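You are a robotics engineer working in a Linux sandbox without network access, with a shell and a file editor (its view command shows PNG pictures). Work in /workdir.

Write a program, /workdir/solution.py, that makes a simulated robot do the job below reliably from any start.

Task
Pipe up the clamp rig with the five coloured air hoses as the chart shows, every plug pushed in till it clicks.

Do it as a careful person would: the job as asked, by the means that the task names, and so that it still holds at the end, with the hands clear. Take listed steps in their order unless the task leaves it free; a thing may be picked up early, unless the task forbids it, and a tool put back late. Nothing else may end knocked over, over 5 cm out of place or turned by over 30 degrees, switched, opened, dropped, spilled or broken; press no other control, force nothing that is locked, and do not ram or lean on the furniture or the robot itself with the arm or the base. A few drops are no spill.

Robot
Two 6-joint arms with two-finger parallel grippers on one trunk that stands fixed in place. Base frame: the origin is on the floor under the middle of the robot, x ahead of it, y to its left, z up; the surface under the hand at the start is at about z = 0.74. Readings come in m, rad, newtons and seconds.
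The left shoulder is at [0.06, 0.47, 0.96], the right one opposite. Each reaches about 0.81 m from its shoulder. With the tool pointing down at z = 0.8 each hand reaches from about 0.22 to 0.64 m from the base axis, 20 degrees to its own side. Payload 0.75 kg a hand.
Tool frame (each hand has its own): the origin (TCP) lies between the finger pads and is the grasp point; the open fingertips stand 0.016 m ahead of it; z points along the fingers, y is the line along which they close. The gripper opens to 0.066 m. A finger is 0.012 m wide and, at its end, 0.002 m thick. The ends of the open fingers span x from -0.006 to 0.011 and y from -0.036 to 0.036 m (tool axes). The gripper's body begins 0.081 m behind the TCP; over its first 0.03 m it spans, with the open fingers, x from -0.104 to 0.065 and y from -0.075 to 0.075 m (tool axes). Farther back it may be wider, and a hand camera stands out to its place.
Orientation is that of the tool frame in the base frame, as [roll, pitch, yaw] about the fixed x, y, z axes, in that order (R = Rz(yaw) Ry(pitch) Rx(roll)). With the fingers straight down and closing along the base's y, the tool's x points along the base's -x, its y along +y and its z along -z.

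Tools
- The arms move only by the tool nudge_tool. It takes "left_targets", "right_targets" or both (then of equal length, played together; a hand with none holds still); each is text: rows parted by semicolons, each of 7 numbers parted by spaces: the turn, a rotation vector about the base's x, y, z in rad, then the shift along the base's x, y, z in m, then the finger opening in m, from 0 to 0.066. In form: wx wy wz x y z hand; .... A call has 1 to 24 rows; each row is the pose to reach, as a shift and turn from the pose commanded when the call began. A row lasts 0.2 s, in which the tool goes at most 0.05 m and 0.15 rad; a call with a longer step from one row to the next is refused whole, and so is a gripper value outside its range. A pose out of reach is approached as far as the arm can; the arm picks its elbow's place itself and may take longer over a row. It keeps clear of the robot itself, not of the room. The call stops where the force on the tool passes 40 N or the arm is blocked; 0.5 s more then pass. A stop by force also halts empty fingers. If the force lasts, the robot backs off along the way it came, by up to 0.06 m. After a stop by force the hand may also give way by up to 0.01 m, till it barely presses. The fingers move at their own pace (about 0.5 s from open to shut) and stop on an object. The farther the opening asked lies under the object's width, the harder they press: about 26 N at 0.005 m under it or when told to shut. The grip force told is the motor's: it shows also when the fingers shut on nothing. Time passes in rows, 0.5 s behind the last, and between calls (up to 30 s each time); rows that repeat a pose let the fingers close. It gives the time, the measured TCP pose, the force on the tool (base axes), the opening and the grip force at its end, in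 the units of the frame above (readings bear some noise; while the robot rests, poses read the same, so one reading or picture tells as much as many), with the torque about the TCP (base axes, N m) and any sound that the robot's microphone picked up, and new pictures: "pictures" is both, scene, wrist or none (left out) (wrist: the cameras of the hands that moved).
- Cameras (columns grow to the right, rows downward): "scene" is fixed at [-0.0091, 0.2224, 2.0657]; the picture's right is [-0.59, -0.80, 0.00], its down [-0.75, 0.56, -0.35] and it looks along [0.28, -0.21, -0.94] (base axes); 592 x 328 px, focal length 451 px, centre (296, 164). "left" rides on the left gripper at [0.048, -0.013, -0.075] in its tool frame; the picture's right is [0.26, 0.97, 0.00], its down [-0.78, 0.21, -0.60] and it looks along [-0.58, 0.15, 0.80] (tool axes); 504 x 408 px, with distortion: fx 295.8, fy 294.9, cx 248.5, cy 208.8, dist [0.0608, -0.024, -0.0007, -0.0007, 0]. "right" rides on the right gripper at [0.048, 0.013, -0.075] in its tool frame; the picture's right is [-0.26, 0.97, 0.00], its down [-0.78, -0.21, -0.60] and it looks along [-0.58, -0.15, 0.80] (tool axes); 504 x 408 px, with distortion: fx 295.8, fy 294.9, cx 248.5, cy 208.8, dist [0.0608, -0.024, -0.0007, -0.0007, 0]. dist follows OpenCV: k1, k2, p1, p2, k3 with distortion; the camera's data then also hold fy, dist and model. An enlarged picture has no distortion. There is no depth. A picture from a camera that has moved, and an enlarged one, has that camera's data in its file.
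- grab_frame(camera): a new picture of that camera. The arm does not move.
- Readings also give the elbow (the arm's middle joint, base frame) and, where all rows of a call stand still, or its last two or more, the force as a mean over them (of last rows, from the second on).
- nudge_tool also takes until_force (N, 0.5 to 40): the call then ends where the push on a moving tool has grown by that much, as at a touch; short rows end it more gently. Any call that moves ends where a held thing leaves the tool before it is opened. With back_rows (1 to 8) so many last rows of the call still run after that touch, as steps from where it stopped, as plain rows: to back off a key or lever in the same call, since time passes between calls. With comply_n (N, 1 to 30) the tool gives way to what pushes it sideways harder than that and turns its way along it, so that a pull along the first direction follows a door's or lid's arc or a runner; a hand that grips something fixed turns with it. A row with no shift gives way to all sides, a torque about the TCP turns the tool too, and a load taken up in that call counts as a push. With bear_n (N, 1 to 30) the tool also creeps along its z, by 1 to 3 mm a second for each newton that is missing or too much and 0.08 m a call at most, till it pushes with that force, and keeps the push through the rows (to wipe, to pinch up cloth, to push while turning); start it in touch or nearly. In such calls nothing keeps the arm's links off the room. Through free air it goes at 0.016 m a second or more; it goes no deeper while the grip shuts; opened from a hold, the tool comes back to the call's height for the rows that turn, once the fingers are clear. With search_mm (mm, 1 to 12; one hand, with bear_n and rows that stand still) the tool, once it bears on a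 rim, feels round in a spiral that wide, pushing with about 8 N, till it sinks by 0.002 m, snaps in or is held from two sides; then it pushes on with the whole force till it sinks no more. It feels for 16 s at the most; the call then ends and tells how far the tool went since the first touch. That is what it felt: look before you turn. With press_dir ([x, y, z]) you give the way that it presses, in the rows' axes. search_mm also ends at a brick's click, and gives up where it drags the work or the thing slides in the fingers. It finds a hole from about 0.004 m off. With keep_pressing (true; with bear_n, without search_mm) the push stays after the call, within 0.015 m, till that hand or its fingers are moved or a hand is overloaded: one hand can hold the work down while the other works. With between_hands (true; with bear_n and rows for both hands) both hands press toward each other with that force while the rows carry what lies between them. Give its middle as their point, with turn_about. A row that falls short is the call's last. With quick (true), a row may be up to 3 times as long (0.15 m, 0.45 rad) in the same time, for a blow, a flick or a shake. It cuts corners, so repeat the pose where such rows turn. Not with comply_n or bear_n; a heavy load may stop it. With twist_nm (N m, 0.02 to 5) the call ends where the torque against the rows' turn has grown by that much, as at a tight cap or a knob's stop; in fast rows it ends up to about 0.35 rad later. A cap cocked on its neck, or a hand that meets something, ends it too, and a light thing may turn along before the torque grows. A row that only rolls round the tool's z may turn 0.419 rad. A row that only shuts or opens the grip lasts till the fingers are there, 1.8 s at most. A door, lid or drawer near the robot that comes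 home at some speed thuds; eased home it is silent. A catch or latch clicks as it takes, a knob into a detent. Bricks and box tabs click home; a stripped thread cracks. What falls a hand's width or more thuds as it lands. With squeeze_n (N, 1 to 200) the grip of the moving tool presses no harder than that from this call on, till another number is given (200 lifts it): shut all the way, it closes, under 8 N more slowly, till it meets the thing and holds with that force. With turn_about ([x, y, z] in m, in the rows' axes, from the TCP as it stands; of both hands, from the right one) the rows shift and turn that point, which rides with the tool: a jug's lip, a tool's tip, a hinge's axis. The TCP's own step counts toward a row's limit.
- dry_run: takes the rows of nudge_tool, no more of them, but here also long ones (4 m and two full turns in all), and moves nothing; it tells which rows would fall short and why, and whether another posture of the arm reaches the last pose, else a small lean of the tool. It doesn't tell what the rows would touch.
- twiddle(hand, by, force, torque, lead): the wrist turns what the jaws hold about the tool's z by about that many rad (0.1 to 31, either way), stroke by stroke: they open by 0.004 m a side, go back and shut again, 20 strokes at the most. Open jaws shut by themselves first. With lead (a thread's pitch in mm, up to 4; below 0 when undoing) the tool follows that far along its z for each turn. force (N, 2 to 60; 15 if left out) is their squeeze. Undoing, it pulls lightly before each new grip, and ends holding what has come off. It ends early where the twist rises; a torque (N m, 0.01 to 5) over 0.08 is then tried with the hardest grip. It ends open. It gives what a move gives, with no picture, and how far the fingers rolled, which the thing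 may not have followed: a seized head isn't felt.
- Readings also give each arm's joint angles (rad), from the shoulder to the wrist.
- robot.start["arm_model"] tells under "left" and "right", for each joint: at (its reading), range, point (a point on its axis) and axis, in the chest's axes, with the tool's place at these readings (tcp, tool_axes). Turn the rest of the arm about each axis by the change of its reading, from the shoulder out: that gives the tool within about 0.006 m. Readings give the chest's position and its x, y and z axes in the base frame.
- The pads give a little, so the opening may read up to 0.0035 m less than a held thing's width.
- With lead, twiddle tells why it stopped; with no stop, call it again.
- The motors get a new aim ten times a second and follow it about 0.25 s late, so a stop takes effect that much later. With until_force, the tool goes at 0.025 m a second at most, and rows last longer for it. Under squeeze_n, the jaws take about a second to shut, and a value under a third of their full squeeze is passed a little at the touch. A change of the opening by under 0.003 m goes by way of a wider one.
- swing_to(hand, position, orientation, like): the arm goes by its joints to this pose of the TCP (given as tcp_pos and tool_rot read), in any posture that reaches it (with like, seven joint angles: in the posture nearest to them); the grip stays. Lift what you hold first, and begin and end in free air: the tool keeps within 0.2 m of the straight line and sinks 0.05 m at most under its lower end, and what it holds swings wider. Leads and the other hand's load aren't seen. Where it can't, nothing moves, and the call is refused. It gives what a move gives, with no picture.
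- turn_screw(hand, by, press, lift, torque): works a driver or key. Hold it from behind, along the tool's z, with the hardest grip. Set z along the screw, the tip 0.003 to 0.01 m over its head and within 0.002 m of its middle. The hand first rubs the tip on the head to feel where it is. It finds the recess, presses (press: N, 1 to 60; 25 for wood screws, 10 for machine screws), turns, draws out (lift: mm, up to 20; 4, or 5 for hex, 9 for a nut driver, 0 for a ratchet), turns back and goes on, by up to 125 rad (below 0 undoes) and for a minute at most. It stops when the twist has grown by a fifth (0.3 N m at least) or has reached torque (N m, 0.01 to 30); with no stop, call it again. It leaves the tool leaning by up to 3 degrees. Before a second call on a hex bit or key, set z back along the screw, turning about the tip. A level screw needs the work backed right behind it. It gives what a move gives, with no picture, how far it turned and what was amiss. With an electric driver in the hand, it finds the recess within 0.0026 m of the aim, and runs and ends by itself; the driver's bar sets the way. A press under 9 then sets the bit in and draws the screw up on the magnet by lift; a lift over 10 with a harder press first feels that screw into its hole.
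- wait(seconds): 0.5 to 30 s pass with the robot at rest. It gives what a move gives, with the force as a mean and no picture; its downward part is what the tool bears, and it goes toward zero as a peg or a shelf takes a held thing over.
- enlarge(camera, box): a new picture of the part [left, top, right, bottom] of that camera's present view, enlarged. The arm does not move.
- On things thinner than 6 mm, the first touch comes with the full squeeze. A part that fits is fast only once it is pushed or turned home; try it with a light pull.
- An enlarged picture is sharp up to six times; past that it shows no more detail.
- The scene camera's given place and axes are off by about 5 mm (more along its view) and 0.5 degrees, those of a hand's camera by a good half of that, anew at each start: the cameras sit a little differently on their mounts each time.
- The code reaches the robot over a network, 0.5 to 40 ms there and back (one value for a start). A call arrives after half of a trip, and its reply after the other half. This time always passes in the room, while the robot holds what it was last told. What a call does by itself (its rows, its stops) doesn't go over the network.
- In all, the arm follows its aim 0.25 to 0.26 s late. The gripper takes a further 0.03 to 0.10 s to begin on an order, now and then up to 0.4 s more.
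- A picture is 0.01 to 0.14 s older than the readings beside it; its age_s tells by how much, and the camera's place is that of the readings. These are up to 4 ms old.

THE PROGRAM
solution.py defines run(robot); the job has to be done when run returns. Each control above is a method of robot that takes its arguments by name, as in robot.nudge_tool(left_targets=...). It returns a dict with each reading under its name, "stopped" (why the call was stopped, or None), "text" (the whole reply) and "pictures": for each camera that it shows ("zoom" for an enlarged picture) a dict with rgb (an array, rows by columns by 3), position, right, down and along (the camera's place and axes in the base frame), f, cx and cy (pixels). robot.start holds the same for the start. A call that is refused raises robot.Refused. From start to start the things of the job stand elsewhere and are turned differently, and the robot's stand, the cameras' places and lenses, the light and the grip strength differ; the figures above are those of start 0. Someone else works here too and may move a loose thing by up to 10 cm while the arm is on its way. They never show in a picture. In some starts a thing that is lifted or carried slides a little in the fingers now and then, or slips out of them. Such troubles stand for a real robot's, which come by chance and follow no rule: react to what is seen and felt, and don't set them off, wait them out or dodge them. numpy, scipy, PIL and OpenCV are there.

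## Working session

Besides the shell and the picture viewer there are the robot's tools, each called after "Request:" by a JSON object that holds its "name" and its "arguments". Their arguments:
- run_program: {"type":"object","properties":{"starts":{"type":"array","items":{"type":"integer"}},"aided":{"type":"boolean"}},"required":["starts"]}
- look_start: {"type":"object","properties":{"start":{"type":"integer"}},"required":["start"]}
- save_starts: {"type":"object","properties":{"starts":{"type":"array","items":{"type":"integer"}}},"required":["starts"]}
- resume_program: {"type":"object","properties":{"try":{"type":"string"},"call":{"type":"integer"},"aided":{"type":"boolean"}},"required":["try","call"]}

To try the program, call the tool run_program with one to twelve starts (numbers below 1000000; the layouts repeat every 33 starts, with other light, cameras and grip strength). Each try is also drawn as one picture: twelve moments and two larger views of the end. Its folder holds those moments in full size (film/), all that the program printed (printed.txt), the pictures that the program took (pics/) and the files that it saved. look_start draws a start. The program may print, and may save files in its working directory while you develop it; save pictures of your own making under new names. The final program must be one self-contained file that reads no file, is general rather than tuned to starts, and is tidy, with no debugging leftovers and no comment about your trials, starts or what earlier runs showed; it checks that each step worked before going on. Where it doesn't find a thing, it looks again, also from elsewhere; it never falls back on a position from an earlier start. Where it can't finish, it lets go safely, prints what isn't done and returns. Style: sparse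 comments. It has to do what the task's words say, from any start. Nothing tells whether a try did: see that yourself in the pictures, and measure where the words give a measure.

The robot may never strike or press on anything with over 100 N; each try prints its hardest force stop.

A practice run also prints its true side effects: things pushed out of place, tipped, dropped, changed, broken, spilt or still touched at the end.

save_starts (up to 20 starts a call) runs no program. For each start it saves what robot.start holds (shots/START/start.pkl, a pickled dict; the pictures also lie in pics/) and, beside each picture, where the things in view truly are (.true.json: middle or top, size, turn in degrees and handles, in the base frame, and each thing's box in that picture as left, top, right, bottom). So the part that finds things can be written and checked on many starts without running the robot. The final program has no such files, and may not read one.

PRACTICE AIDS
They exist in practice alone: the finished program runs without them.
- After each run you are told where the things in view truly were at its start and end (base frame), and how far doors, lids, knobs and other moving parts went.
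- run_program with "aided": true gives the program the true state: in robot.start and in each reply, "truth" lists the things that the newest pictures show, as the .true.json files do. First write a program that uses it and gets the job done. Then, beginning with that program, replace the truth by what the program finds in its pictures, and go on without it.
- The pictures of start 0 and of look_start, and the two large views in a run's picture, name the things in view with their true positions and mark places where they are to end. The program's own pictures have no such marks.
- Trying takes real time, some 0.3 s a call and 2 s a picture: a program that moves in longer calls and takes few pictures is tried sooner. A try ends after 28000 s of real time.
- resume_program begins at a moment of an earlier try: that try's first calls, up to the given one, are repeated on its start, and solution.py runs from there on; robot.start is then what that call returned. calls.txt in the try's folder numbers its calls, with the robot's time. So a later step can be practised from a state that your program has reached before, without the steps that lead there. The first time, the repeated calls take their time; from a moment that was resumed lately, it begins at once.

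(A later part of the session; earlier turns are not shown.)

```bash
cd /workdir && cat src/g_job.py
```

```text
# ---------------------------------------------------------------- the job

INSIDE = -0.005
SEATED = 0.009


class Stroke:
    """The way down into a socket. Each joint keeps its direction along it, so that its lag repeats and can be learnt."""

    def __init__(self, arm, port, socket, lean):
        self.arm, self.port, self.socket, self.lean = arm, port, socket, lean
        self.shift = np.zeros(3)
        self.way = np.where(self.at(0.0) < self.at(0.02) - 1e-4, -1, 1)
        self.lag = arm.sag + self.way * arm.band
        self.runs = 0

    def at(self, height):
        return self.arm.reach(*upright_pose(self.arm.held, self.socket + self.shift + height * UP, self.lean))

    @property
    def height(self):
        return self.arm.tip[2] - self.socket[2]

    @property
    def miss(self):
        return norm((self.arm.tip - self.socket)[:2])

    def run_up(self, height):
        """Draws back a little and comes down to this height in one motion."""
        arm, top = self.arm, self.at(height + 0.014)
        slack = self.way * np.maximum(2 * arm.band + 0.005 - np.abs(top - self.at(height)), 0)
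        rows = [top - slack] * 2 + [self.at(height + 0.014 * k) - slack * k * k for k in (0.7, 0.45, 0.25, 0.1, 0.03, 0.0)]
        arm.station.play({arm: [q + self.lag for q in rows]})
        self.runs += 1
        self.lag += (arm.command - arm.read() - self.lag) / min(self.runs, 2.5)
        arm.sag = self.lag - self.way * arm.band

    def step(self, down, force):
        """One small step, with the joints set to bear this force straight from below; tells whether the plug followed."""
        arm, height = self.arm, self.height
        J = jacobian(arm.hand, arm.read() + arm.error[:6])
        lift = J[2] + np.cross(J[3:].T, arm.tip - arm.pose()[0])[:, 2]
        lag = self.lag - 2 * (down < 0) * self.way * arm.band
        arm.station.play({arm: [self.at(height - down) + lag - force * lift / JOINT_STIFFNESS]})
        arm.check_grip()
        return (height - self.height) / down > 0.35

    def enter(self):
        """Leads the tip into the socket's mouth, starting over if it strays on the way; tells whether it is in."""
        for bound in (0.0017, 0.0017, 0.002, np.inf):
            for k in range(5):
                self.run_up(0.003)
                if self.miss < 0.0007 + 0.0002 * k:
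                    break
            force = 0.0
            while self.miss < bound or self.height < -0.002:
                if force > 7 or self.height <= INSIDE:
                    return self.height <= INSIDE
                force += 0 if self.step(0.002, force) else 2

    def push(self):
        """Presses harder wherever the plug stands still, till it clicks or begins to tip over in the fingers."""
        station, force = self.arm.station, 4.0
        while not station.clicked and force < 26 and self.height > -0.021 and self.miss < 0.006:
            force += 0 if self.step(0.0025, force) else 3
        if station.clicked:
            self.step(0.002, 6)
        return station.clicked

    def pull(self):
        """A light pull; tells whether the plug came out."""
        force = 0.0
        while force < 11 and self.height < 0.004:
            force += 0 if self.step(-0.003, -force) else 3
        return self.height > -0.002

    def withdraw(self):
        self.arm.move(self.arm.pose()[0] + (0.028 - self.height) * UP, step=0.008)


class Job:
    def __init__(self, robot):
        self.station = Station(robot)
        self.cal, self.arms = self.station.cal, self.station.arms
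        self.room = Room(self.station)
        self.overview = []
        self.setbacks = 0
        self.tried = []
        self.entered = None
        self.ports = []

    @property
    def takers(self):
        """The arms that are fit for a port that the present hose still needs."""
        return {arm for port in self.ports if port not in self.room.seated for arm in self.room.hands_for(port)}

    def other(self, arm):
        return next(a for a in self.arms.values() if a is not arm)

    def park(self, arm):
        q = arm.solve(*park_pose(arm.hand))
        if np.abs(q - arm.read()).max() > 0.08:
            self.room.travel({arm: q}, WIDE)

    # Looking for loose plugs

    def look_from(self, arm, target, eyes, up, pitch=0.2, span=None):
        """A picture of `target` from the first of these places that the camera can reach, enlarged if farther than `span`."""
        for eye in eyes:
            q = arm.solve(*arm.aimed(eye, target, up, pitch), 0.1)
            if q is None or q[4] < 0.2:
                continue
            balls = body(arm, q, WIDE)
            other = self.other(arm)
            if self.room.gap(balls) > 0.02 and not self.room.brush(balls) and ball_gap(balls, body(other, other.read())) > 0.035:
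                try:
                    self.room.travel({arm: q}, WIDE)
                except NoWay:
                    continue
                return arm.look(target, norm(eye - target) / span if span else 1)
        return None

    def look_down(self, arm, target, height, slope=0.0, span=None):
        outward = unit((target - shoulder(arm.hand)) * [1, 1, 0])
        aside = np.cross(UP, outward) * slope
        eyes = [target + (height + h) * (UP + aside + k * outward) for h in (0, 0.06, 0.12, 0.18) for k in (0.1, -0.2, -0.5, -0.8)]
        return self.look_from(arm, target, eyes, -outward, span=span)

    def read_chart(self):
        for hand, back, aside in itertools.product(reversed(HANDS), (0.2, 0.15), (0.0, 0.1, -0.1)):
            arm, chart = self.arms[hand], self.room.chart
            target = self.cal.to_world([0.21, 0.08, 0.07]) if chart is None else chart.at([0.15, 0.16])[0]
            self.park(self.other(arm))
            view = self.look_from(arm, target, [self.cal.to_world([-back, aside - 0.02 * MIRROR[hand], z]) for z in (0.29, 0.33)], -UP, 0.36)
            found = view and Chart.find(view, self.cal.rig)
            if found:
                self.room.chart = found
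                pairs = found.read(view)
                if pairs:
                    return pairs
        raise Halt("the chart couldn't be read")

    def survey(self):
        """Pictures of the table; after a setback also of the rig and round it, from new places."""
        self.overview = []
        shift = 0.03 * min(self.setbacks, 1) * heading(2.4 * self.setbacks)
        for hand, ys in (("left", (0.45, 0.2)), ("right", (-0.45, -0.25, -0.03))):
            arm = self.arms[hand]
            targets = [np.array([0.36 if abs(y) > 0.1 else 0.29, y, TABLE]) + shift for y in ys]
            if self.setbacks:
                targets += [self.cal.to_world([x, 0.04 - y * MIRROR[hand], -0.052]) + shift for x, y in ((-0.08, 0.06), (0.06, 0.18))]
            self.overview += [self.look_down(arm, target, 0.3) for target in targets]
            self.park(arm)
        self.overview = [view for view in self.overview if view]

    def inspect(self):
        """Looks over the rig with the free hands, and strikes off the ports that have come open again."""
        self.station.popped = False
        for arm in [arm for arm in self.arms.values() if not arm.held]:
            for x, slope in ((-0.08, -0.2), (-0.02, 0.2)):
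                view = self.look_down(arm, self.cal.to_world([x, 0.04 - 0.07 * MIRROR[arm.hand], 0]), 0.27, slope)
                for name in [name for name in self.room.seated if view and is_open(view, self.cal.port(name))]:
                    print(f"{self.room.seated.pop(name)} hose: it has come out of port {name}")
            self.park(arm)

    def loose(self, plugs):
        anchor = self.room.anchor
        return [p for p in plugs if all(norm(p.centre - self.cal.port(name) - SEATED * UP) > 0.02 for name in self.room.seated)
                and (anchor is None or norm(p.centre - anchor) < HOSE_LENGTH + 0.04)]

    def locate(self, colour):
        """Yields loose plugs of one hose, place by place, with the two near pictures that show them."""
        low, high = [0.1, -0.8, TABLE + 0.002], [0.8, 0.8, TABLE + (0.12 if self.setbacks or self.room.anchor is not None else 0.02)]
        leads = distinct(self.loose(plug for view in self.overview for plug in find_plugs([view], colour, low, high)), 0.06)
        leads.sort(key=lambda lead: 0.15 * sum(norm(lead.centre - centre) < 0.04 for _, centre, _ in self.tried) - lead.score
                   + 0.15 * (self.room.gap((np.r_[lead.centre[:2], TABLE + 0.01][None], 0)) < 0))
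        for lead in leads[:5]:
            for arm in sorted(self.arms.values(), key=lambda a: norm(shoulder(a.hand) - lead.centre)):
                views = [self.look_down(arm, lead.centre, 0.2, slope, 0.23) for slope in (-0.25, 0.25)]
                views = [view for view in views if view]
                if views:
                    break
            low, high = (lead.centre - 0.15) * [1, 1, 0] + (TABLE - 0.012) * UP, lead.centre + [0.15, 0.15, 0.08]
            plugs = self.loose(find_plugs(views, colour, low, high))
            plugs = [polish(views, colour, plug) for plug in plugs if plug.score > max(0.35, 0.65 * plugs[0].score)]
            if plugs:
                yield plugs[:2], views
            self.park(arm)

    # Gripping

    def refind(self, view, colour, plug):
        found = improve([view], colour, plug, 0.003, 0.1)
        if found.score < 0.5:
            near = find_plugs([view], colour, plug.centre - 0.035, plug.centre + 0.035, plug.axis)
            near = [p for p in near if p.axis @ plug.axis > 0.8 and norm(p.centre - plug.centre) < 0.03]
            found = max([found] + near, key=lambda p: p.score - 5 * norm(p.centre - plug.centre))
        if found.score < (0.3 if colour == "white" else 0.4):
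            raise Halt(f"the {colour} plug is no longer where it was")
        return polish([view], colour, found)

    def take(self, arm, colour, plug, side, slant, neighbour=None):
        """Grips a plug, looking twice on the way in."""
        opening, shift = 0.028, np.zeros(3)
        if neighbour is not None:
            y = grasp_pose(plug, side, slant)[1][:, 1]
            apart = (neighbour.centre - plug.centre) @ y
            if abs(apart) < 0.034 and norm(neighbour.centre - plug.centre) < 0.05:
                opening = 0.024
                shift = y * np.sign(apart) * min(0, max(abs(apart) / 2, 0.0085) - 0.013)
        depth = self.room.grip_depth(arm, plug, side, slant)
        p, R = grasp_pose(plug, side, slant, depth)
        self.room.travel({arm: arm.reach(p + shift - 0.07 * R[:, 2], R)}, opening)
        plug = self.refind(arm.look(), colour, plug)
        for _ in range(3):
            p, R = grasp_pose(plug, side, slant, depth)
            arm.move(p + shift - 0.03 * R[:, 2], R, step=0.012)
            before, plug = plug, self.refind(arm.look(plug.at(-0.008), 2), colour, plug)
            if norm(plug.centre - before.centre) < 0.007:
                break
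        p = grasp_pose(plug, side, slant, depth)[0] + shift
        for back in (0, 0.025):
            if back:
                arm.move(p - back * R[:, 2], R, step=0.008)
            arm.move(p - 0.007 * R[:, 2], R, step=0.006)
            if norm(p - arm.pose()[0]) > 0.015:
                raise Halt(f"something is in the way to the {colour} plug")
            if arm.close_in(p, R) < 0.003:
                break
        held = plug.within(*arm.pose())
        arm.stay(0.0, 4)
        arm.held = Plug(held.centre * [1, 0, 1], held.axis * [1, 0, 1])
        arm.check_grip()

    def gauge_held(self, arm, colour):
        """Measures how the plug sits between the fingers; returns how far its tip has moved there."""
        arm.check_grip()
        view = arm.look(arm.held.placed(*arm.pose()).at(-0.004), 2.2)
        plug = find_held(view, colour, arm.held)
        if plug.score < 0.33:
            raise BadGrip(arm, "isn't seen")
        before, arm.held = arm.held, plug
        return norm(arm.held.at(TIP) - before.at(TIP))

    def fetch(self, colour, ports):
        """Picks up a loose plug; any grip will do where the right one isn't possible."""
        if not self.overview:
            self.survey()
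        good, options = {arm: self.room.slants(arm, ports) for arm in self.arms.values()}, []
        wanted = self.takers if len(ports) == 1 else good
        for plugs, views in self.locate(colour):
            for arm, plug in itertools.product(self.arms.values(), plugs):
                base = norm(shoulder(arm.hand) - plug.centre) - plug.score + 4 * (arm not in wanted)
                hose = trace_hose(views, colour, plug) if plug.axis[2] < -0.5 else None
                parked = body(self.other(arm), self.other(arm).solve(*park_pose(self.other(arm).hand)))
                for cost, side, slant in self.room.grasps(arm, plug, (44, 50, 56, 63, 80, 95, 115), parked, hose):
                    cost += sum(0.5 + 1.5 * (a is arm and s @ side > 0.9) for a, c, s in self.tried if norm(c - plug.centre) < 0.02)
                    options.append((base + cost + 2 * (round(np.degrees(slant)) not in good[arm]), arm, plug, side, slant))
            if options:
                break
            self.tried += [(None, plug.centre, UP) for plug in plugs]
        else:
            raise Halt(f"no loose {colour} plug was found that can be gripped")
        _, arm, plug, side, slant = min(options, key=lambda option: option[0])
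        self.tried.append((arm, plug.centre, side))
        self.park(self.other(arm))
        self.take(arm, colour, plug, side, slant, next((p for p in plugs if p is not plug), None))
        p, R = arm.pose()
        arm.move(p + 0.03 * UP, R, step=0.008)
        self.gauge_held(arm, colour)
        if slant > 1.2:
            raise BadGrip(arm, "has to be laid down better")
        self.room.travel({arm: self.room.lifted(arm, arm.read(), 0.05 if len(ports) == 1 else TABLE + 0.33 - p[2])})

    def find_hanging(self, arm, colour, guess):
        """The plug that hangs near this point, and its hose; or None."""
        s = -MIRROR[arm.hand]
        low, high = guess - [0.15, 0.15, 0.1], guess + [0.13, 0.13, 0.17]
        below = self.other(arm).pose()[0] - 0.2 * UP
        for aim, rise in ((guess, 0.06), (below, 0.13), (guess + [-0.02, 0.06 * s, 0.06], 0.06)):
            views = []
            for bearings in ((150, 140, 160), (108, 118, 128)):
                eyes = [aim + np.sqrt(d * d - h * h) * heading(np.radians(b) * s) + h * UP
                        for h in (rise, rise / 2) for d in (0.237, 0.275) for b in bearings]
                views.append(self.look_from(arm, aim, eyes, -UP, 0.12))
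            views = [view for view in views if view]
            plugs = [plug for toward in (-UP, None) for plug in find_plugs(views, colour, low, high, toward)]
            rated = [(plug.score + 0.15 * (plug.axis[2] < -0.4), plug) for plug in plugs if plug.centre[2] > low[2]]
            rating, plug = max(rated, key=lambda pair: pair[0], default=(0, None))
            if rating > 0.4:
                plug = polish(views, colour, plug)
< truncated lines 293-299 >
..., hose)
        return min(((cost + 0.5 * angle_between(side, facing), side, slant) for cost, side, slant in options),
                   key=lambda option: option[0], default=(np.inf, None, None))

    def better_hang(self, holder, plug, hose, ports, place, cost):
        """Joint angles at which the hose, turned about the vertical, is easier to take over, and where its plug then is; or None."""
        (p, R), best = holder.pose(), None
        for angle, pivot in itertools.product(np.radians(range(-180, 180, 30)), (place, plug.centre)):
            T = rot_z(angle)
            shift = (pivot - T @ plug.centre) * [1, 1, 0]
            q = holder.solve(T @ p + shift, T @ R, 0.2)
            if q is not None and q[4] > 0.2 and self.room.gap(body(holder, q)) > 0.03:
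                turned = plug.placed(shift, T)
                total = self.hanging_grasp(self.other(holder), turned, hose @ T.T + shift, ports, q)[0] + 0.7 + 0.3 * abs(angle)
                if total < cost:
                    best, cost = (q, turned.centre), total
        return best

    def dangle(self, holder, colour, ports):
        """Hangs the hose so that the other hand can grip its far plug, and tells how: (plug, side, slant)."""
        taker, s = self.other(holder), MIRROR[holder.hand]
        place = np.array([0.33, -0.15 * s, 0.905])
        for yaw in np.radians((0, -70, 70)) * s:
            hang = holder.reach(place - 0.085 * heading(yaw) + 0.235 * UP, frame(-UP - 0.15 * heading(yaw), -heading(yaw))), place
            for last in (False, True):
                self.park(taker)
                self.room.travel({holder: hang[0]}, floor=1.06)
                self.station.act("wait", seconds=4)
                self.gauge_held(holder, colour)
                found = self.find_hanging(taker, colour, hang[1])
                if not found:
                    break
                cost, side, slant = self.hanging_grasp(taker, *found, ports, holder.read())
                hang = not last and cost > 2 and self.better_hang(holder, *found, ports, place, cost)
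                if not hang:
                    if cost < 3.5 + 0.5 * self.setbacks:
                        return found[0], side, slant
                    break
        raise BadGrip(holder, "hangs its hose so that the far plug can't be gripped")

    def hand_over(self, holder, colour, ports):
        """One hand dangles the hose, and the other grips the plug that hangs from it."""
        taker = self.other(holder)
        plug, side, slant = self.dangle(holder, colour, ports)
        self.take(taker, colour, plug, side, slant)
        # Drawing back brings the hose in front of the gripper.
        p, R = taker.pose()
        for back in (0.15, 0.11, 0.07):
            path = taker.line(p + back * unit(side * [1, 1, 0]) + 0.07 * UP, R)
            if path and all(self.room.gap(body(taker, q)) > 0.01 and ball_gap(body(taker, q), body(holder, holder.read())) > 0.01 for q in path):
                taker.follow(path)
                break
        self.gauge_held(taker, colour)

    # Plugging in

    def share(self, ports):
        """Which holding hand takes which port, and how it leans there; the right hand comes first."""
        hands = {port: self.room.hands_for(port) for port in ports}
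        holders = [arm for arm in reversed(self.arms.values()) if arm.held]
        able = [arm for arm in holders if any(arm in hands[port] for port in ports)] or holders
        leans = {(arm, port): arm in hands[port] and self.room.leans(arm, arm.held, self.cal.port(port)) for arm in able for port in ports}
        plans = []
        for order in itertools.permutations(ports, len(able)):
            pairs, crossed = list(zip(able, order)), max(0, PORTS[order[0]][1] - PORTS[order[-1]][1])
            if crossed < 0.03 and all(leans[pair] for pair in pairs):
                cost = sum(leans[pair][0][0] for pair in pairs) + 100 * crossed - 40 * PORTS[order[0]][0] * (len(able) < len(holders))
                plans.append((cost, [(*pair, leans[pair][0][1]) for pair in pairs]))
        if not plans:
            stuck = [arm for arm in able if not leans[arm, near_port(arm, ports)]]
            raise BadGrip((stuck or able)[-1], "can't be brought to its port")
        plan = min(plans, key=lambda plan: plan[0])[1]
        # A hand that has no port within easy reach only bears its end for the time being.
        return plan + [(arm, next(p for p in ports if p != plan[0][1]), -2.5 * MIRROR[arm.hand]) for arm in holders if arm not in able]

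    def waiting_place(self, arm, port, lean, partner):
        """Joint angles at which the second hand holds its plug near its port, clear of the first hand's work."""
        first, first_port, first_lean = partner
        socket = self.cal.port(first_port)
        p, R = upright_pose(first.held, socket, first_lean)
        busy = [body(first, q, 0.03) for q in (first.solve(p + d, R) for d in (-0.012 * UP, 0.05 * UP, -0.08 * R[:, 2])) if q is not None]
        options = []
        for away, bearing, height in itertools.product((0, 0.03, 0.06, 0.09, 0.12, 0.15), (-0.6, 0, 0.6), (0.06, 0.11)):
            tip = self.cal.port(port) + away * heading(lean + bearing) + height * UP
            q = arm.solve(*upright_pose(arm.held, tip, lean))
            if q is not None and q[4] > 0.2:
                balls = body(arm, q)
                apart = min(ball_gap(balls, b) for b in busy)
                if apart > 0.025 and self.room.gap(balls) > 0.015 and norm(tip - socket) < HOSE_LENGTH - 0.07:
                    options.append((norm(tip - socket) * 5 + 30 * max(0, 0.05 - apart) + self.room.brush(balls), q))
        if not options:
            raise NoWay("the hands are in each other's way")
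        return min(options, key=lambda option: option[0])[1]

    def insert(self, colour, ports):
        plan = self.share(ports)
        arm, port, lean = plan[0]
        socket = self.cal.port(port)
        goals = {arm: arm.reach(*upright_pose(arm.held, socket + 0.05 * UP, lean))}
        try:
            if len(plan) > 1:
                goals[plan[1][0]] = self.waiting_place(*plan[1], plan[0])
            self.room.travel(goals)
        except NoWay:
            raise BadGrip(max((entry[0] for entry in plan), key=lambda a: a.tip[2]), "has no free way to its port") from None
        self.station.clicked = False
        for back, aside in ((-0.2, 0), (-1.2, 0), (0.8, 0), (-0.4, 1), (-0.4, -1)):
            stroke = self.line_up(arm, colour, port, socket, lean)
            socket, stroke.socket = stroke.socket, stroke.socket + rot_z(lean) @ [back, aside, 0] / 1000
            if stroke.enter():
                self.entered = stroke
                return
            stroke.withdraw()
        raise Halt(f"the {colour} plug didn't go into port {port}")

    def viewpoints(self, arm, socket, lean):
        """Level shifts of the tip, the smallest first, at which the socket is within the hand's picture."""
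        shifts = []
        for back, aside in ((0, 0), (6, 0), (8, 9), (8, -9), (14, 14), (14, -14), (24, 16), (24, -16)):
            shift = rot_z(lean) @ [back, aside, 0] / 1000
            q = arm.solve(*upright_pose(arm.held, socket + shift + 0.008 * UP, lean))
            if q is not None and self.room.gap(body(arm, q)) > 0.003:
                view = arm.sight(q)
                if view.inside(view.project(socket + RING[1] * heading(lean)), 6):
                    shifts.append(shift)
        return shifts or [np.zeros(3)]

    def line_up(self, arm, colour, port, socket, lean):
        """Brings the tip to just over the socket, as this hand sees both."""
        for _ in range(3):
            arm.move(*upright_pose(arm.held, socket + 0.024 * UP, lean), step=0.008)
            if self.gauge_held(arm, colour) < 0.002:
                break
        stroke = Stroke(arm, port, socket, lean)
        shifts = self.viewpoints(arm, socket, lean)
        for height in (0.01, 0.008, 0.006):
            stroke.shift = shifts[0]
            stroke.run_up(height)
            seen = gauge_socket(arm.look(stroke.socket, 3.5), stroke.socket)
            if seen is not None:
                stroke.socket, off = seen, norm(seen - stroke.socket)
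                if off < 0.002:
                    break
            elif height < 0.01:
                shifts = shifts[1:] or shifts
        stroke.shift = np.zeros(3)
        if stroke.socket is socket:
            self.room.blind.append((socket, lean))
            stroke.withdraw()
            raise Halt(f"port {port} is hidden")
        return stroke

    def seat(self, colour):
        """Pushes the entered plug home. One that was let go without a click is gripped anew where it stands."""
        stroke = self.entered
        arm, port = stroke.arm, stroke.port
        again = not arm.held and not self.station.clicked
        if again:
            self.entered = None
            lean = min(self.room.leans(arm, nominal_hold(), stroke.socket), default=(0, stroke.lean))[1]
            self.take(arm, colour, Plug(stroke.socket + 0.012 * UP, -UP), heading(lean), SLANT)
            self.gauge_held(arm, colour)
            self.entered = stroke = Stroke(arm, port, np.r_[arm.tip[:2], stroke.socket[2]], lean)
        deep = again and stroke.height < SEATED - TIP + 0.002
        if not (stroke.push() if arm.held else self.station.clicked):
            self.gauge_held(arm, colour)
            if stroke.height > INSIDE + 0.002 or arm.held.placed(*arm.pose()).axis[2] > -0.9:
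                self.entered = None
                stroke.withdraw()
                raise Halt(f"the {colour} plug missed port {port}")
            if not again:
                raise BadGrip(arm, f"didn't click into port {port}")
            if stroke.pull():
                self.entered = None
                raise Halt(f"the {colour} plug didn't click into port {port}")
            if not deep:
                raise BadGrip(arm, f"is stuck in port {port}")
        self.entered = None
        self.room.seated[port] = colour
        self.let_go(arm)
        self.park(arm)

    # Going on after setbacks

    def let_go(self, arm):
        arm.follow([arm.read()])
        arm.held = None
        arm.stay(RELEASE)
        p, R = arm.pose()
        for way in (-0.08 * R[:, 2], -0.04 * R[:, 2] + 0.04 * UP, 0.05 * UP):
            path = arm.line(p + way, R, 0.012)
            if path:
                arm.follow(path)
                break

    def put_down(self, arm):
        """Lets go, over the table unless something else bears the hose; returns where."""
        if arm.width > 0.003 and not self.other(arm).held and not self.entered:
            places = self.room.lying_places(arm)[:3]
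            if self.room.anchor is not None:
                places[:0] = self.room.standing_places(arm, self.takers)[:3]
            for q in places:
                with contextlib.suppress(NoWay):
                    self.room.travel({arm: q})
                    break
        spot = arm.pose()[0]
        self.let_go(arm)
        return spot

    def pass_on(self, arm, colour):
        """Sets the last plug of a hose down for the other hand."""
        self.gauge_held(arm, colour)
        spot = self.put_down(arm)
        self.park(arm)
        spot += 0.04 * unit((self.room.anchor - spot) * [1, 1, 0])
        views = [self.look_down(self.other(arm), spot, 0.24, slope) for slope in (-0.2, 0.2)]
        self.overview = [view for view in views if view]

    def recover(self, trouble):
        holders = [arm for arm in self.arms.values() if arm.held]
        bad = [arm for arm in holders if not HOLD_RANGE[0] < arm.width < HOLD_RANGE[1]]
        if isinstance(trouble, BadGrip):
            bad = [arm for arm in holders if arm in bad or arm is trouble.arm]
        elif self.entered:
            bad = [arm for arm in holders if arm in bad or arm is self.entered.arm]
        elif self.setbacks % 3 == 0:
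            bad = bad or holders[:1]
        for arm in bad:
            self.put_down(arm)
        for arm in self.arms.values():
            if not arm.held and not (self.entered and arm is self.entered.arm):
                if arm.opening < WIDE and arm not in bad:
                    self.let_go(arm)
                self.park(arm)
        if self.station.popped and not self.entered:
            self.inspect()
        if not any(arm.held for arm in self.arms.values()):
            self.overview = []

    def step(self, colour, todo):
        holders = [arm for arm in self.arms.values() if arm.held]
        if self.entered:
            self.seat(colour)
        elif len(holders) == len(todo) == 1 and holders[0] not in self.takers:
            self.pass_on(holders[0], colour)
        elif len(holders) == len(todo):
            self.insert(colour, todo)
        elif holders:
            self.hand_over(holders[0], colour, todo)
        else:
            self.fetch(colour, todo)

    def pipe(self, colour, ports):
        """Plugs in both ends of one hose."""
        self.room.hose, self.room.blind, self.ports, self.setbacks, self.tried, trouble = colour, [], ports, 0, [], None
        for _ in range(40):
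            try:
                if trouble:
                    self.recover(trouble)
                    trouble = None
                todo = [port for port in ports if port not in self.room.seated]
                if not todo:
                    return
                self.step(colour, todo)
            except Halt as halt:
                print(f"{colour} hose: {halt}")
                self.setbacks, trouble = self.setbacks + 1, halt
                if self.setbacks == 10:
                    break
        self.clear_hands()

    def clear_hands(self):
        for arm in self.arms.values():
            for release in (self.put_down, self.let_go):
                if arm.held:
                    with contextlib.suppress(Halt):
                        release(arm)
        self.entered, self.overview = None, []
        for arm in self.arms.values():
            with contextlib.suppress(Halt):
                self.park(arm)


def run(robot):
    job = Job(robot)
    try:
        calibrate(job.station)
        chart = job.read_chart()
    except Halt as halt:
        print(f"Not done: no hose is plugged in, as {halt}.")
        return
    # From left to right, so that the finished hoses stay out of the way.
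    colours = sorted(chart, key=lambda colour: -min(PORTS[port][1] for port in chart[colour]))
    for _ in range(3):
        for colour in colours:
            job.pipe(colour, chart[colour])
        with contextlib.suppress(Halt):
            job.inspect()
        job.clear_hands()
        if len(job.room.seated) == len(PORTS):
            print("All five hoses have clicked in at both ends.")
            return
    for colour in colours:
        for port in set(chart[colour]) - set(job.room.seated):
            print(f"Not done: the {colour} hose isn't in port {port}.")
```

```bash
cd /workdir && cat src/e_plan.py
```

```text
# ---------------------------------------------------------------- planning

# The rig's parts in its own frame (mm, from corner to corner).
RIG_PARTS = np.array([[(-37, -118, -40), (18, 119, 0)], [(-139, 46, -40), (-94, 144, 0)], [(-139, -99, -40), (-94, 0, 0)],
                      [(-36, 156, -40), (18, 204, 10)], [(-158, -143, -52), (41, 214, -40)], [(18, -100, -40), (43, 100, -2)],
                      [(-129, -143, -40), (-105, 190, -8)], [(18, 165, -52), (110, 195, 0)]]) / 1000
PLATFORM = np.array([[(-0.5, -0.6, 0.0), (0.18, 0.6, 0.825)]])
HOSE_LENGTH = 0.33
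GRIP_AT = -0.0105
RELEASE = 0.025
SLANT = np.radians(50)
DOWN = np.diag([-1.0, 1.0, -1.0])


def park_pose(hand):
    return np.array([0.30, -0.40 * MIRROR[hand], 1.06]), DOWN


def lattice(xs, ys, zs):
    return np.array(list(itertools.product(xs, ys, zs)), float) / 1000


HAND_BODY = np.vstack([lattice((-30, 0, 30), range(-75, 76, 25), (-81, -110)), lattice((48, 65), (-22, 0, 22), (-68, -95)),
                       lattice((-97, -65), (-25, 0, 25), (-98,)), lattice((-104, -70), (-25, 25), (-118, -150)),
                       lattice((-35, 35), (-40, 40), (-150, -200))])


def finger_points(opening):
    return np.array([(x, side * y, 0.016 - back) for back in (0, 0.012, 0.026, 0.042, 0.06, 0.08) for side in (-1, 1)
                     for x in (-0.0021 - 0.33 * min(back, 0.06), 0.0079 + 0.22 * min(back, 0.06))
                     for y in (opening / 2, opening / 2 + 0.002 + 0.42 * min(back, 0.06))])


def body(arm, q, opening=None):
    """Balls that cover an arm from the elbow on: middles and radii."""
    elbow, wrist, p, R = chain(arm.hand, q + arm.error[:6])
    local = np.vstack([finger_points(max(arm.opening, 0.015) if opening is None else opening), HAND_BODY])
    forearm = np.linspace(elbow, wrist, 7)
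    return (np.vstack([p + (local + arm.error[12:]) @ R.T, forearm]),
            np.r_[np.clip(0.08 * (0.016 - local[:, 2]), 0, 0.006), np.full(len(forearm), 0.04)])


def box_gap(points, boxes):
    over = np.maximum(boxes[:, 0] - points[:, None], points[:, None] - boxes[:, 1])
    return (np.linalg.norm(np.maximum(over, 0), axis=-1) + np.minimum(over.max(-1), 0)).min(1)


def ball_gap(a, b):
    return float((cdist(a[0], b[0]) - a[1][:, None] - b[1]).min())


def grasp_pose(plug, side, slant, depth=0.011):
    """The tool pose for gripping a plug from this side, the fingers slanting toward its tip."""
    side = unit(side - plug.axis * (side @ plug.axis))
    R = frame(plug.axis * np.cos(slant) - side * np.sin(slant), plug.axis)
    return plug.at(GRIP_AT) - R @ [0.003, 0, depth], R


def upright_pose(held, tip, lean):
    """The tool pose that stands a held plug tip down at this point, the hand leaning toward the bearing `lean`."""
    R = frame(-UP, -heading(lean)) @ frame(held.axis, UP).T
    return tip - R @ held.at(TIP), R


def nominal_hold(slant=SLANT):
    axis = np.array([np.sin(slant), 0, np.cos(slant)])
    return Plug([0.003, 0, 0.010] - GRIP_AT * axis, axis)


def near_port(arm, ports):
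    return min(ports, key=lambda name: MIRROR[arm.hand] * PORTS[name][1])


def ahead(points, p, R):
    """How far these points are in front of a hand that holds a plug upright, and how far above the plug."""
    local = (points - p) @ R - [0.003, 0, 0.008]
    return local @ [-np.cos(SLANT), 0, np.sin(SLANT)], local @ [-np.sin(SLANT), 0, -np.cos(SLANT)]


def awkward(hand, q):
    """A cost for postures near a straight wrist, a straight elbow or a joint's end."""
    ends = np.minimum(q - Q_LOW, Q_HIGH - q).min()
    return 8 * max(0, 0.4 - q[4]) + 3 * max(0, 0.6 - q[2]) + 5 * max(0, 0.25 - ends)


def arch(a, b):
    """Points along a hose whose plugs stand at these two places."""
    s = np.linspace(0, np.pi, 15)[:, None]
    return a + (b - a) * (1 - np.cos(s)) / 2 + UP * (0.036 + (HOSE_LENGTH - 0.5 * norm(b - a)) / 2 * np.sin(s))


class Room:
    """What the arms have to keep clear of, and the ways round it."""

    def __init__(self, station):
        self.station, self.cal = station, station.cal
        self.seated = {}
        self.chart = None
        self.hose = None
        self.blind = []

    @property
    def anchor(self):
        """Where the hose being worked on leaves the rig, if one end of it is in."""
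        ports = [name for name, colour in self.seated.items() if colour == self.hose]
        return self.cal.port(ports[0]) + 0.04 * UP if len(ports) == 1 else None

    def gap(self, balls):
        """The least distance to anything hard."""
        points, radii = balls
        gaps = np.minimum(points[:, 2] - TABLE, box_gap(points, PLATFORM))
        if self.cal.rig is not None:
            local = (points - self.cal.to_world(np.zeros(3))) @ rot_z(self.cal.rig[2])
            plugs = [[PORTS[name] - [0.007, 0.007, 0], PORTS[name] + [0.007, 0.007, 0.06]] for name in self.seated]
            gaps = np.minimum(gaps, box_gap(local, np.array([*RIG_PARTS, *plugs])))
        if self.chart is not None:
            gaps = np.minimum(gaps, self.chart.gap(points))
        return float((gaps - radii).min())

    def brush(self, balls):
        """A cost for coming near the hoses that are plugged in at both ends."""
        arches = [arch(self.cal.port(a), self.cal.port(b)) for a, b in itertools.combinations(self.seated, 2)
                  if self.seated[a] == self.seated[b]]
        if not arches:
            return 0.0
        return float(np.maximum(0.03 - (cdist(balls[0], np.vstack(arches)) - balls[1][:, None]).min(0), 0).sum()) * 30

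    def leans(self, arm, held, socket):
        """The bearings toward which this hand can lean to put a plug in a socket, with their costs, best first."""
        options = []
        home = np.arctan2(*(shoulder(arm.hand) - socket)[1::-1])
        for lean in home + np.radians(np.arange(-80, 81, 5)):
            poses = [upright_pose(held, socket + height * UP, lean) for height in (-0.014, 0.05)]
            qs = [arm.solve(*pose) for pose in poses]
            if any(q is None or q[4] < 0.2 for q in qs):
                continue
            balls = body(arm, qs[0], RELEASE)
            gap = self.gap(balls)
            if gap > 0:
                sight = np.linspace(socket, arm.sight(qs[0]).eye, 8)[1:] + 0.008 * UP
                hidden = any(cdist(sight[:, :2], self.cal.port(name)[None, :2]).min() < 0.018 for name in self.seated)
                hidden += sum(norm(place - socket) < 0.02 and abs(bearing - lean) < 0.4 for place, bearing in self.blind)
                twist = np.abs(qs[1] - arm.read())[[3, 5]].sum() if held is arm.held else 0
                cost = (max(awkward(arm.hand, q) for q in qs) + self.brush(balls) + 150 * max(0, 0.008 - gap) + 3 * hidden
                        + 0.3 * abs(lean - home) + 0.4 * max(0, twist - 4.5))
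                options.append((cost, lean))
        return sorted(options)

    def hands_for(self, port):
        """The arms that can plug this port about as well as any."""
        leans = {arm: self.leans(arm, nominal_hold(), self.cal.port(port)) for arm in self.station.arms.values()}
        costs = {arm: options[0][0] for arm, options in leans.items() if options}
        return [arm for arm in costs if costs[arm] < min(costs.values()) + 1.5]

    def slants(self, arm, ports):
        """The slants of grip with which this hand gets to its port about as well as with any."""
        socket = self.cal.port(near_port(arm, ports))
        counts = {s: len(self.leans(arm, nominal_hold(np.radians(s)), socket)) for s in (44, 50, 56, 63)}
        return [s for s in counts if counts[s] >= min(10, 0.6 * max(counts.values())) or not counts[50]]

    def grasps(self, arm, plug, slants, other, hose=None):
        """The ways in which this hand can grip a plug, clear of the other arm's balls: (cost, side, slant)."""
        plug = Plug(np.maximum(plug.centre, [-1, -1, TABLE + BODY_R]), plug.axis)
        across = frame(plug.axis, UP if abs(plug.axis[2]) < 0.9 else heading(0))
        options = []
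        for roll, slant in itertools.product(np.radians(np.arange(0, 360, 10)), np.radians(slants)):
            side = across @ heading(roll)
            p, R = grasp_pose(plug, side, slant)
            qs = [arm.solve(p - back * R[:, 2], R) for back in (0, 0.07)]
            if any(q is None or q[4] < 0.2 for q in qs) or R[2, 2] > 0.1:
                continue
            balls = [body(arm, q, 0.026) for q in qs]
            fingers, rest = (min(self.gap((b[0][part], b[1][part])) for b in balls) for part in (slice(8, 48), slice(48, None)))
            apart = min(ball_gap(b, other) for b in balls)
            if min(fingers, rest) > 0 and self.gap(balls[0]) > -0.003 and apart > 0.02:
                cost = (max(awkward(arm.hand, q) for q in qs) + self.brush(balls[0]) + 3 * abs(slant - SLANT)
                        + 100 * max(0, 0.006 - fingers, 0.012 - rest) + 20 * max(0, 0.05 - apart))
                if hose is None:
                    cost += 2 * (across[2, 0] - side[2]) * across[2, 0]
                else:
                    cost += 80 * max(0, 0.008 - ahead(hose[-4:], p, R)[0].min()) + 0.5 * (across[2, 0] - side[2]) * across[2, 0]
                options.append((cost, side, slant))
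        return options

    def grip_depth(self, arm, plug, side, slant):
        """How near to the tool point the plug can be taken without the fingertips touching anything."""
        for depth in (0.006, 0.0085):
            q = arm.solve(*grasp_pose(plug, side, slant, depth))
            if q is not None and self.gap(body(arm, q, 0.028)) > 0.006:
                return depth
        return 0.011

    def standing_places(self, arm, takers):
        """Joint angles for standing the held plug on its tip, under the arch of its hose, where one of these arms can grip it."""
        axis = nominal_hold(np.clip(arm.held.slant, 0.75, 1.1)).axis
        held, options = Plug(arm.held.at(GRIP_AT) - GRIP_AT * axis, axis), []
        for span, bearing in itertools.product((0.14, 0.17, 0.2, 0.23), np.radians(range(75, 286, 15))):
            spot = (self.anchor + span * heading(bearing)) * [1, 1, 0] + (TABLE + 0.02) * UP
            mine = self.gap((spot[None] + 0.018 * UP, 0)) > 0.03 and self.leans(arm, held, spot)
            theirs = mine and [lean for taker in takers for lean in self.leans(taker, nominal_hold(), spot)]
            if theirs:
                cost = (mine[0][0] + min(theirs)[0] + 15 * abs(span - 0.16) + 3 * max(0, abs(bearing - np.pi) - 1)
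                        + self.brush((arch(self.anchor - 0.04 * UP, spot), np.zeros(15))))
                options.append((cost, arm.reach(*upright_pose(held, spot - 0.014 * UP, mine[0][1]))))
        return [q for _, q in sorted(options, key=lambda option: option[0])]

    def lying_places(self, arm):
        """Joint angles for laying the held plug on the table where it is easy to grip, best first."""
        slant = np.clip(arm.held.slant, SLANT, np.pi - SLANT)
        options = []
        for x, y, bearing in itertools.product((0.29, 0.33, 0.4), np.arange(-0.4, 0.41, 0.05), np.radians(range(60, 301, 30))):
            plug = Plug([x, y, TABLE + 0.025], heading(bearing))
            qs = [arm.solve(*grasp_pose(plug, UP, s)) for s in (slant, SLANT)]
            tail = plug.centre - (np.array([0.45, -0.3 * MIRROR[arm.hand], TABLE]) if self.anchor is None else self.anchor)
            if all(q is not None and q[4] > 0.2 for q in qs) and 0.1 < norm(tail) < HOSE_LENGTH - 0.08:
                balls = [body(arm, q, 0.028) for q in qs]
                winds = self.anchor is not None and abs((qs[0] - arm.read()) @ [-1, 0, 0, 1, 0, 1]) > 2.6
                if min(self.gap(b) for b in balls) > 0.01 and self.gap((plug.centre[None], 0)) > 0.024 and not winds:
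                    cost = sum(awkward(arm.hand, q) + self.brush(b) for q, b in zip(qs, balls))
                    options.append((cost + angle_between(tail, plug.axis), qs[0]))
        return [q for _, q in sorted(options, key=lambda option: option[0])]

    def lifted(self, arm, q, height):
        """The same tool pose higher up, drawn in toward the shoulder as far as need be."""
        p, R = arm.pose_at(q)
        inward = unit((shoulder(arm.hand) - p) * [1, 1, 0])
        for k in range(8):
            high = arm.solve(p + height * UP + 0.02 * k * inward, R)
            if high is not None and high[4] > 0.2:
                return high
        return q

    def travel(self, goals, opening=None, floor=0.0):
        """Takes one or both arms to these joint angles by the best of a few ways; `floor` is the least tool height."""
        arms = self.station.arms.values()
        starts = {arm: arm.read() for arm in arms}
        ends = {**starts, **goals}
        width = {arm: max(arm.opening, opening or 0.015) if arm in goals else None for arm in arms}

        def measure(qs):
            balls = {arm: body(arm, qs[arm], width[arm]) for arm in arms}
            tied = [arm.pose_at(qs[arm]) for arm in arms if arm.held]
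            slack = hook = 1.0
            if len(tied) == 2:
                slack = HOSE_LENGTH - 0.04 - norm(tied[0][0] - tied[1][0])
                # A hose that leads up and back from a hand gets caught on the top of its gripper.
                hook = min(0.08 + np.subtract(*ahead(far[0], *near)) for near, far in (tied, tied[::-1]))
            elif tied and self.anchor is not None:
                slack = HOSE_LENGTH - 0.04 - norm(tied[0][0] - self.anchor)
            return (np.array([min(self.gap(balls[arm]) for arm in goals) - 0.015, ball_gap(*balls.values()) - 0.03, slack, hook,
                              min(arm.pose_at(qs[arm])[0][2] for arm in goals) - floor]),
                    sum(self.brush(balls[arm]) for arm in goals))

        def through(stops):
            stops, way = [starts] + [{**starts, **stop} for stop in stops if stop] + [ends], []
            for a, b in zip(stops, stops[1:]):
                count = int(max(np.abs((b[arm] - a[arm]) * [1.6, 1.6, 1.6, 1, 1, 0.8]).max() for arm in goals) / 0.11) + 1
                way += [{arm: a[arm] + (b[arm] - a[arm]) * (k + 1) / count for arm in arms} for k in range(count)]
            return way

        def detour(arm, share):
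            q = starts[arm] + (ends[arm] - starts[arm]) * np.clip(share + rng.normal(0, 0.15), 0, 1)
            p, R = arm.pose_at(q)
            moved = arm.solve(p + rng.normal([0, -0.02 * MIRROR[arm.hand], 0.03], 0.04), R)
            return q if moved is None or moved[4] < 0.2 else moved

        least = np.minimum(np.minimum(measure(starts)[0], measure(ends)[0]) - 0.003, 0)
        rng = np.random.default_rng(0)
        parked = [None] if any(arm.held for arm in goals) else [None, {a: a.solve(*park_pose(a.hand)) for a in goals}]
        ways = [through([up and {a: self.lifted(a, starts[a], up) for a in goals}, middle,
                         down and {a: self.lifted(a, goals[a], down) for a in goals}])
                for up, down, middle in itertools.product((0, 0.08, 0.18), (0, 0.08, 0.18), parked)]
        best, best_cost = None, np.inf
        for _ in range(6):
            for way in sorted(ways, key=len):
                cost = 0.15 * len(way)
                for qs in way[1::3] + way[2::3] + way[::3]:
                    if cost >= best_cost:
                        break
                    margins, brush = measure(qs)
                    cost += brush if np.all(margins >= least) else np.inf
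                if cost < best_cost:
                    best, best_cost = way, cost
            if best:
                break
            ways = [through([{a: detour(a, share) for a in goals} for share in shares]) for shares in [(0.5,), (0.3, 0.7)] * 40]
        else:
            raise NoWay("there is no free way for the arm")
        self.station.follow({arm: [qs[arm] for qs in best] for arm in goals}, {arm: opening for arm in goals})
```

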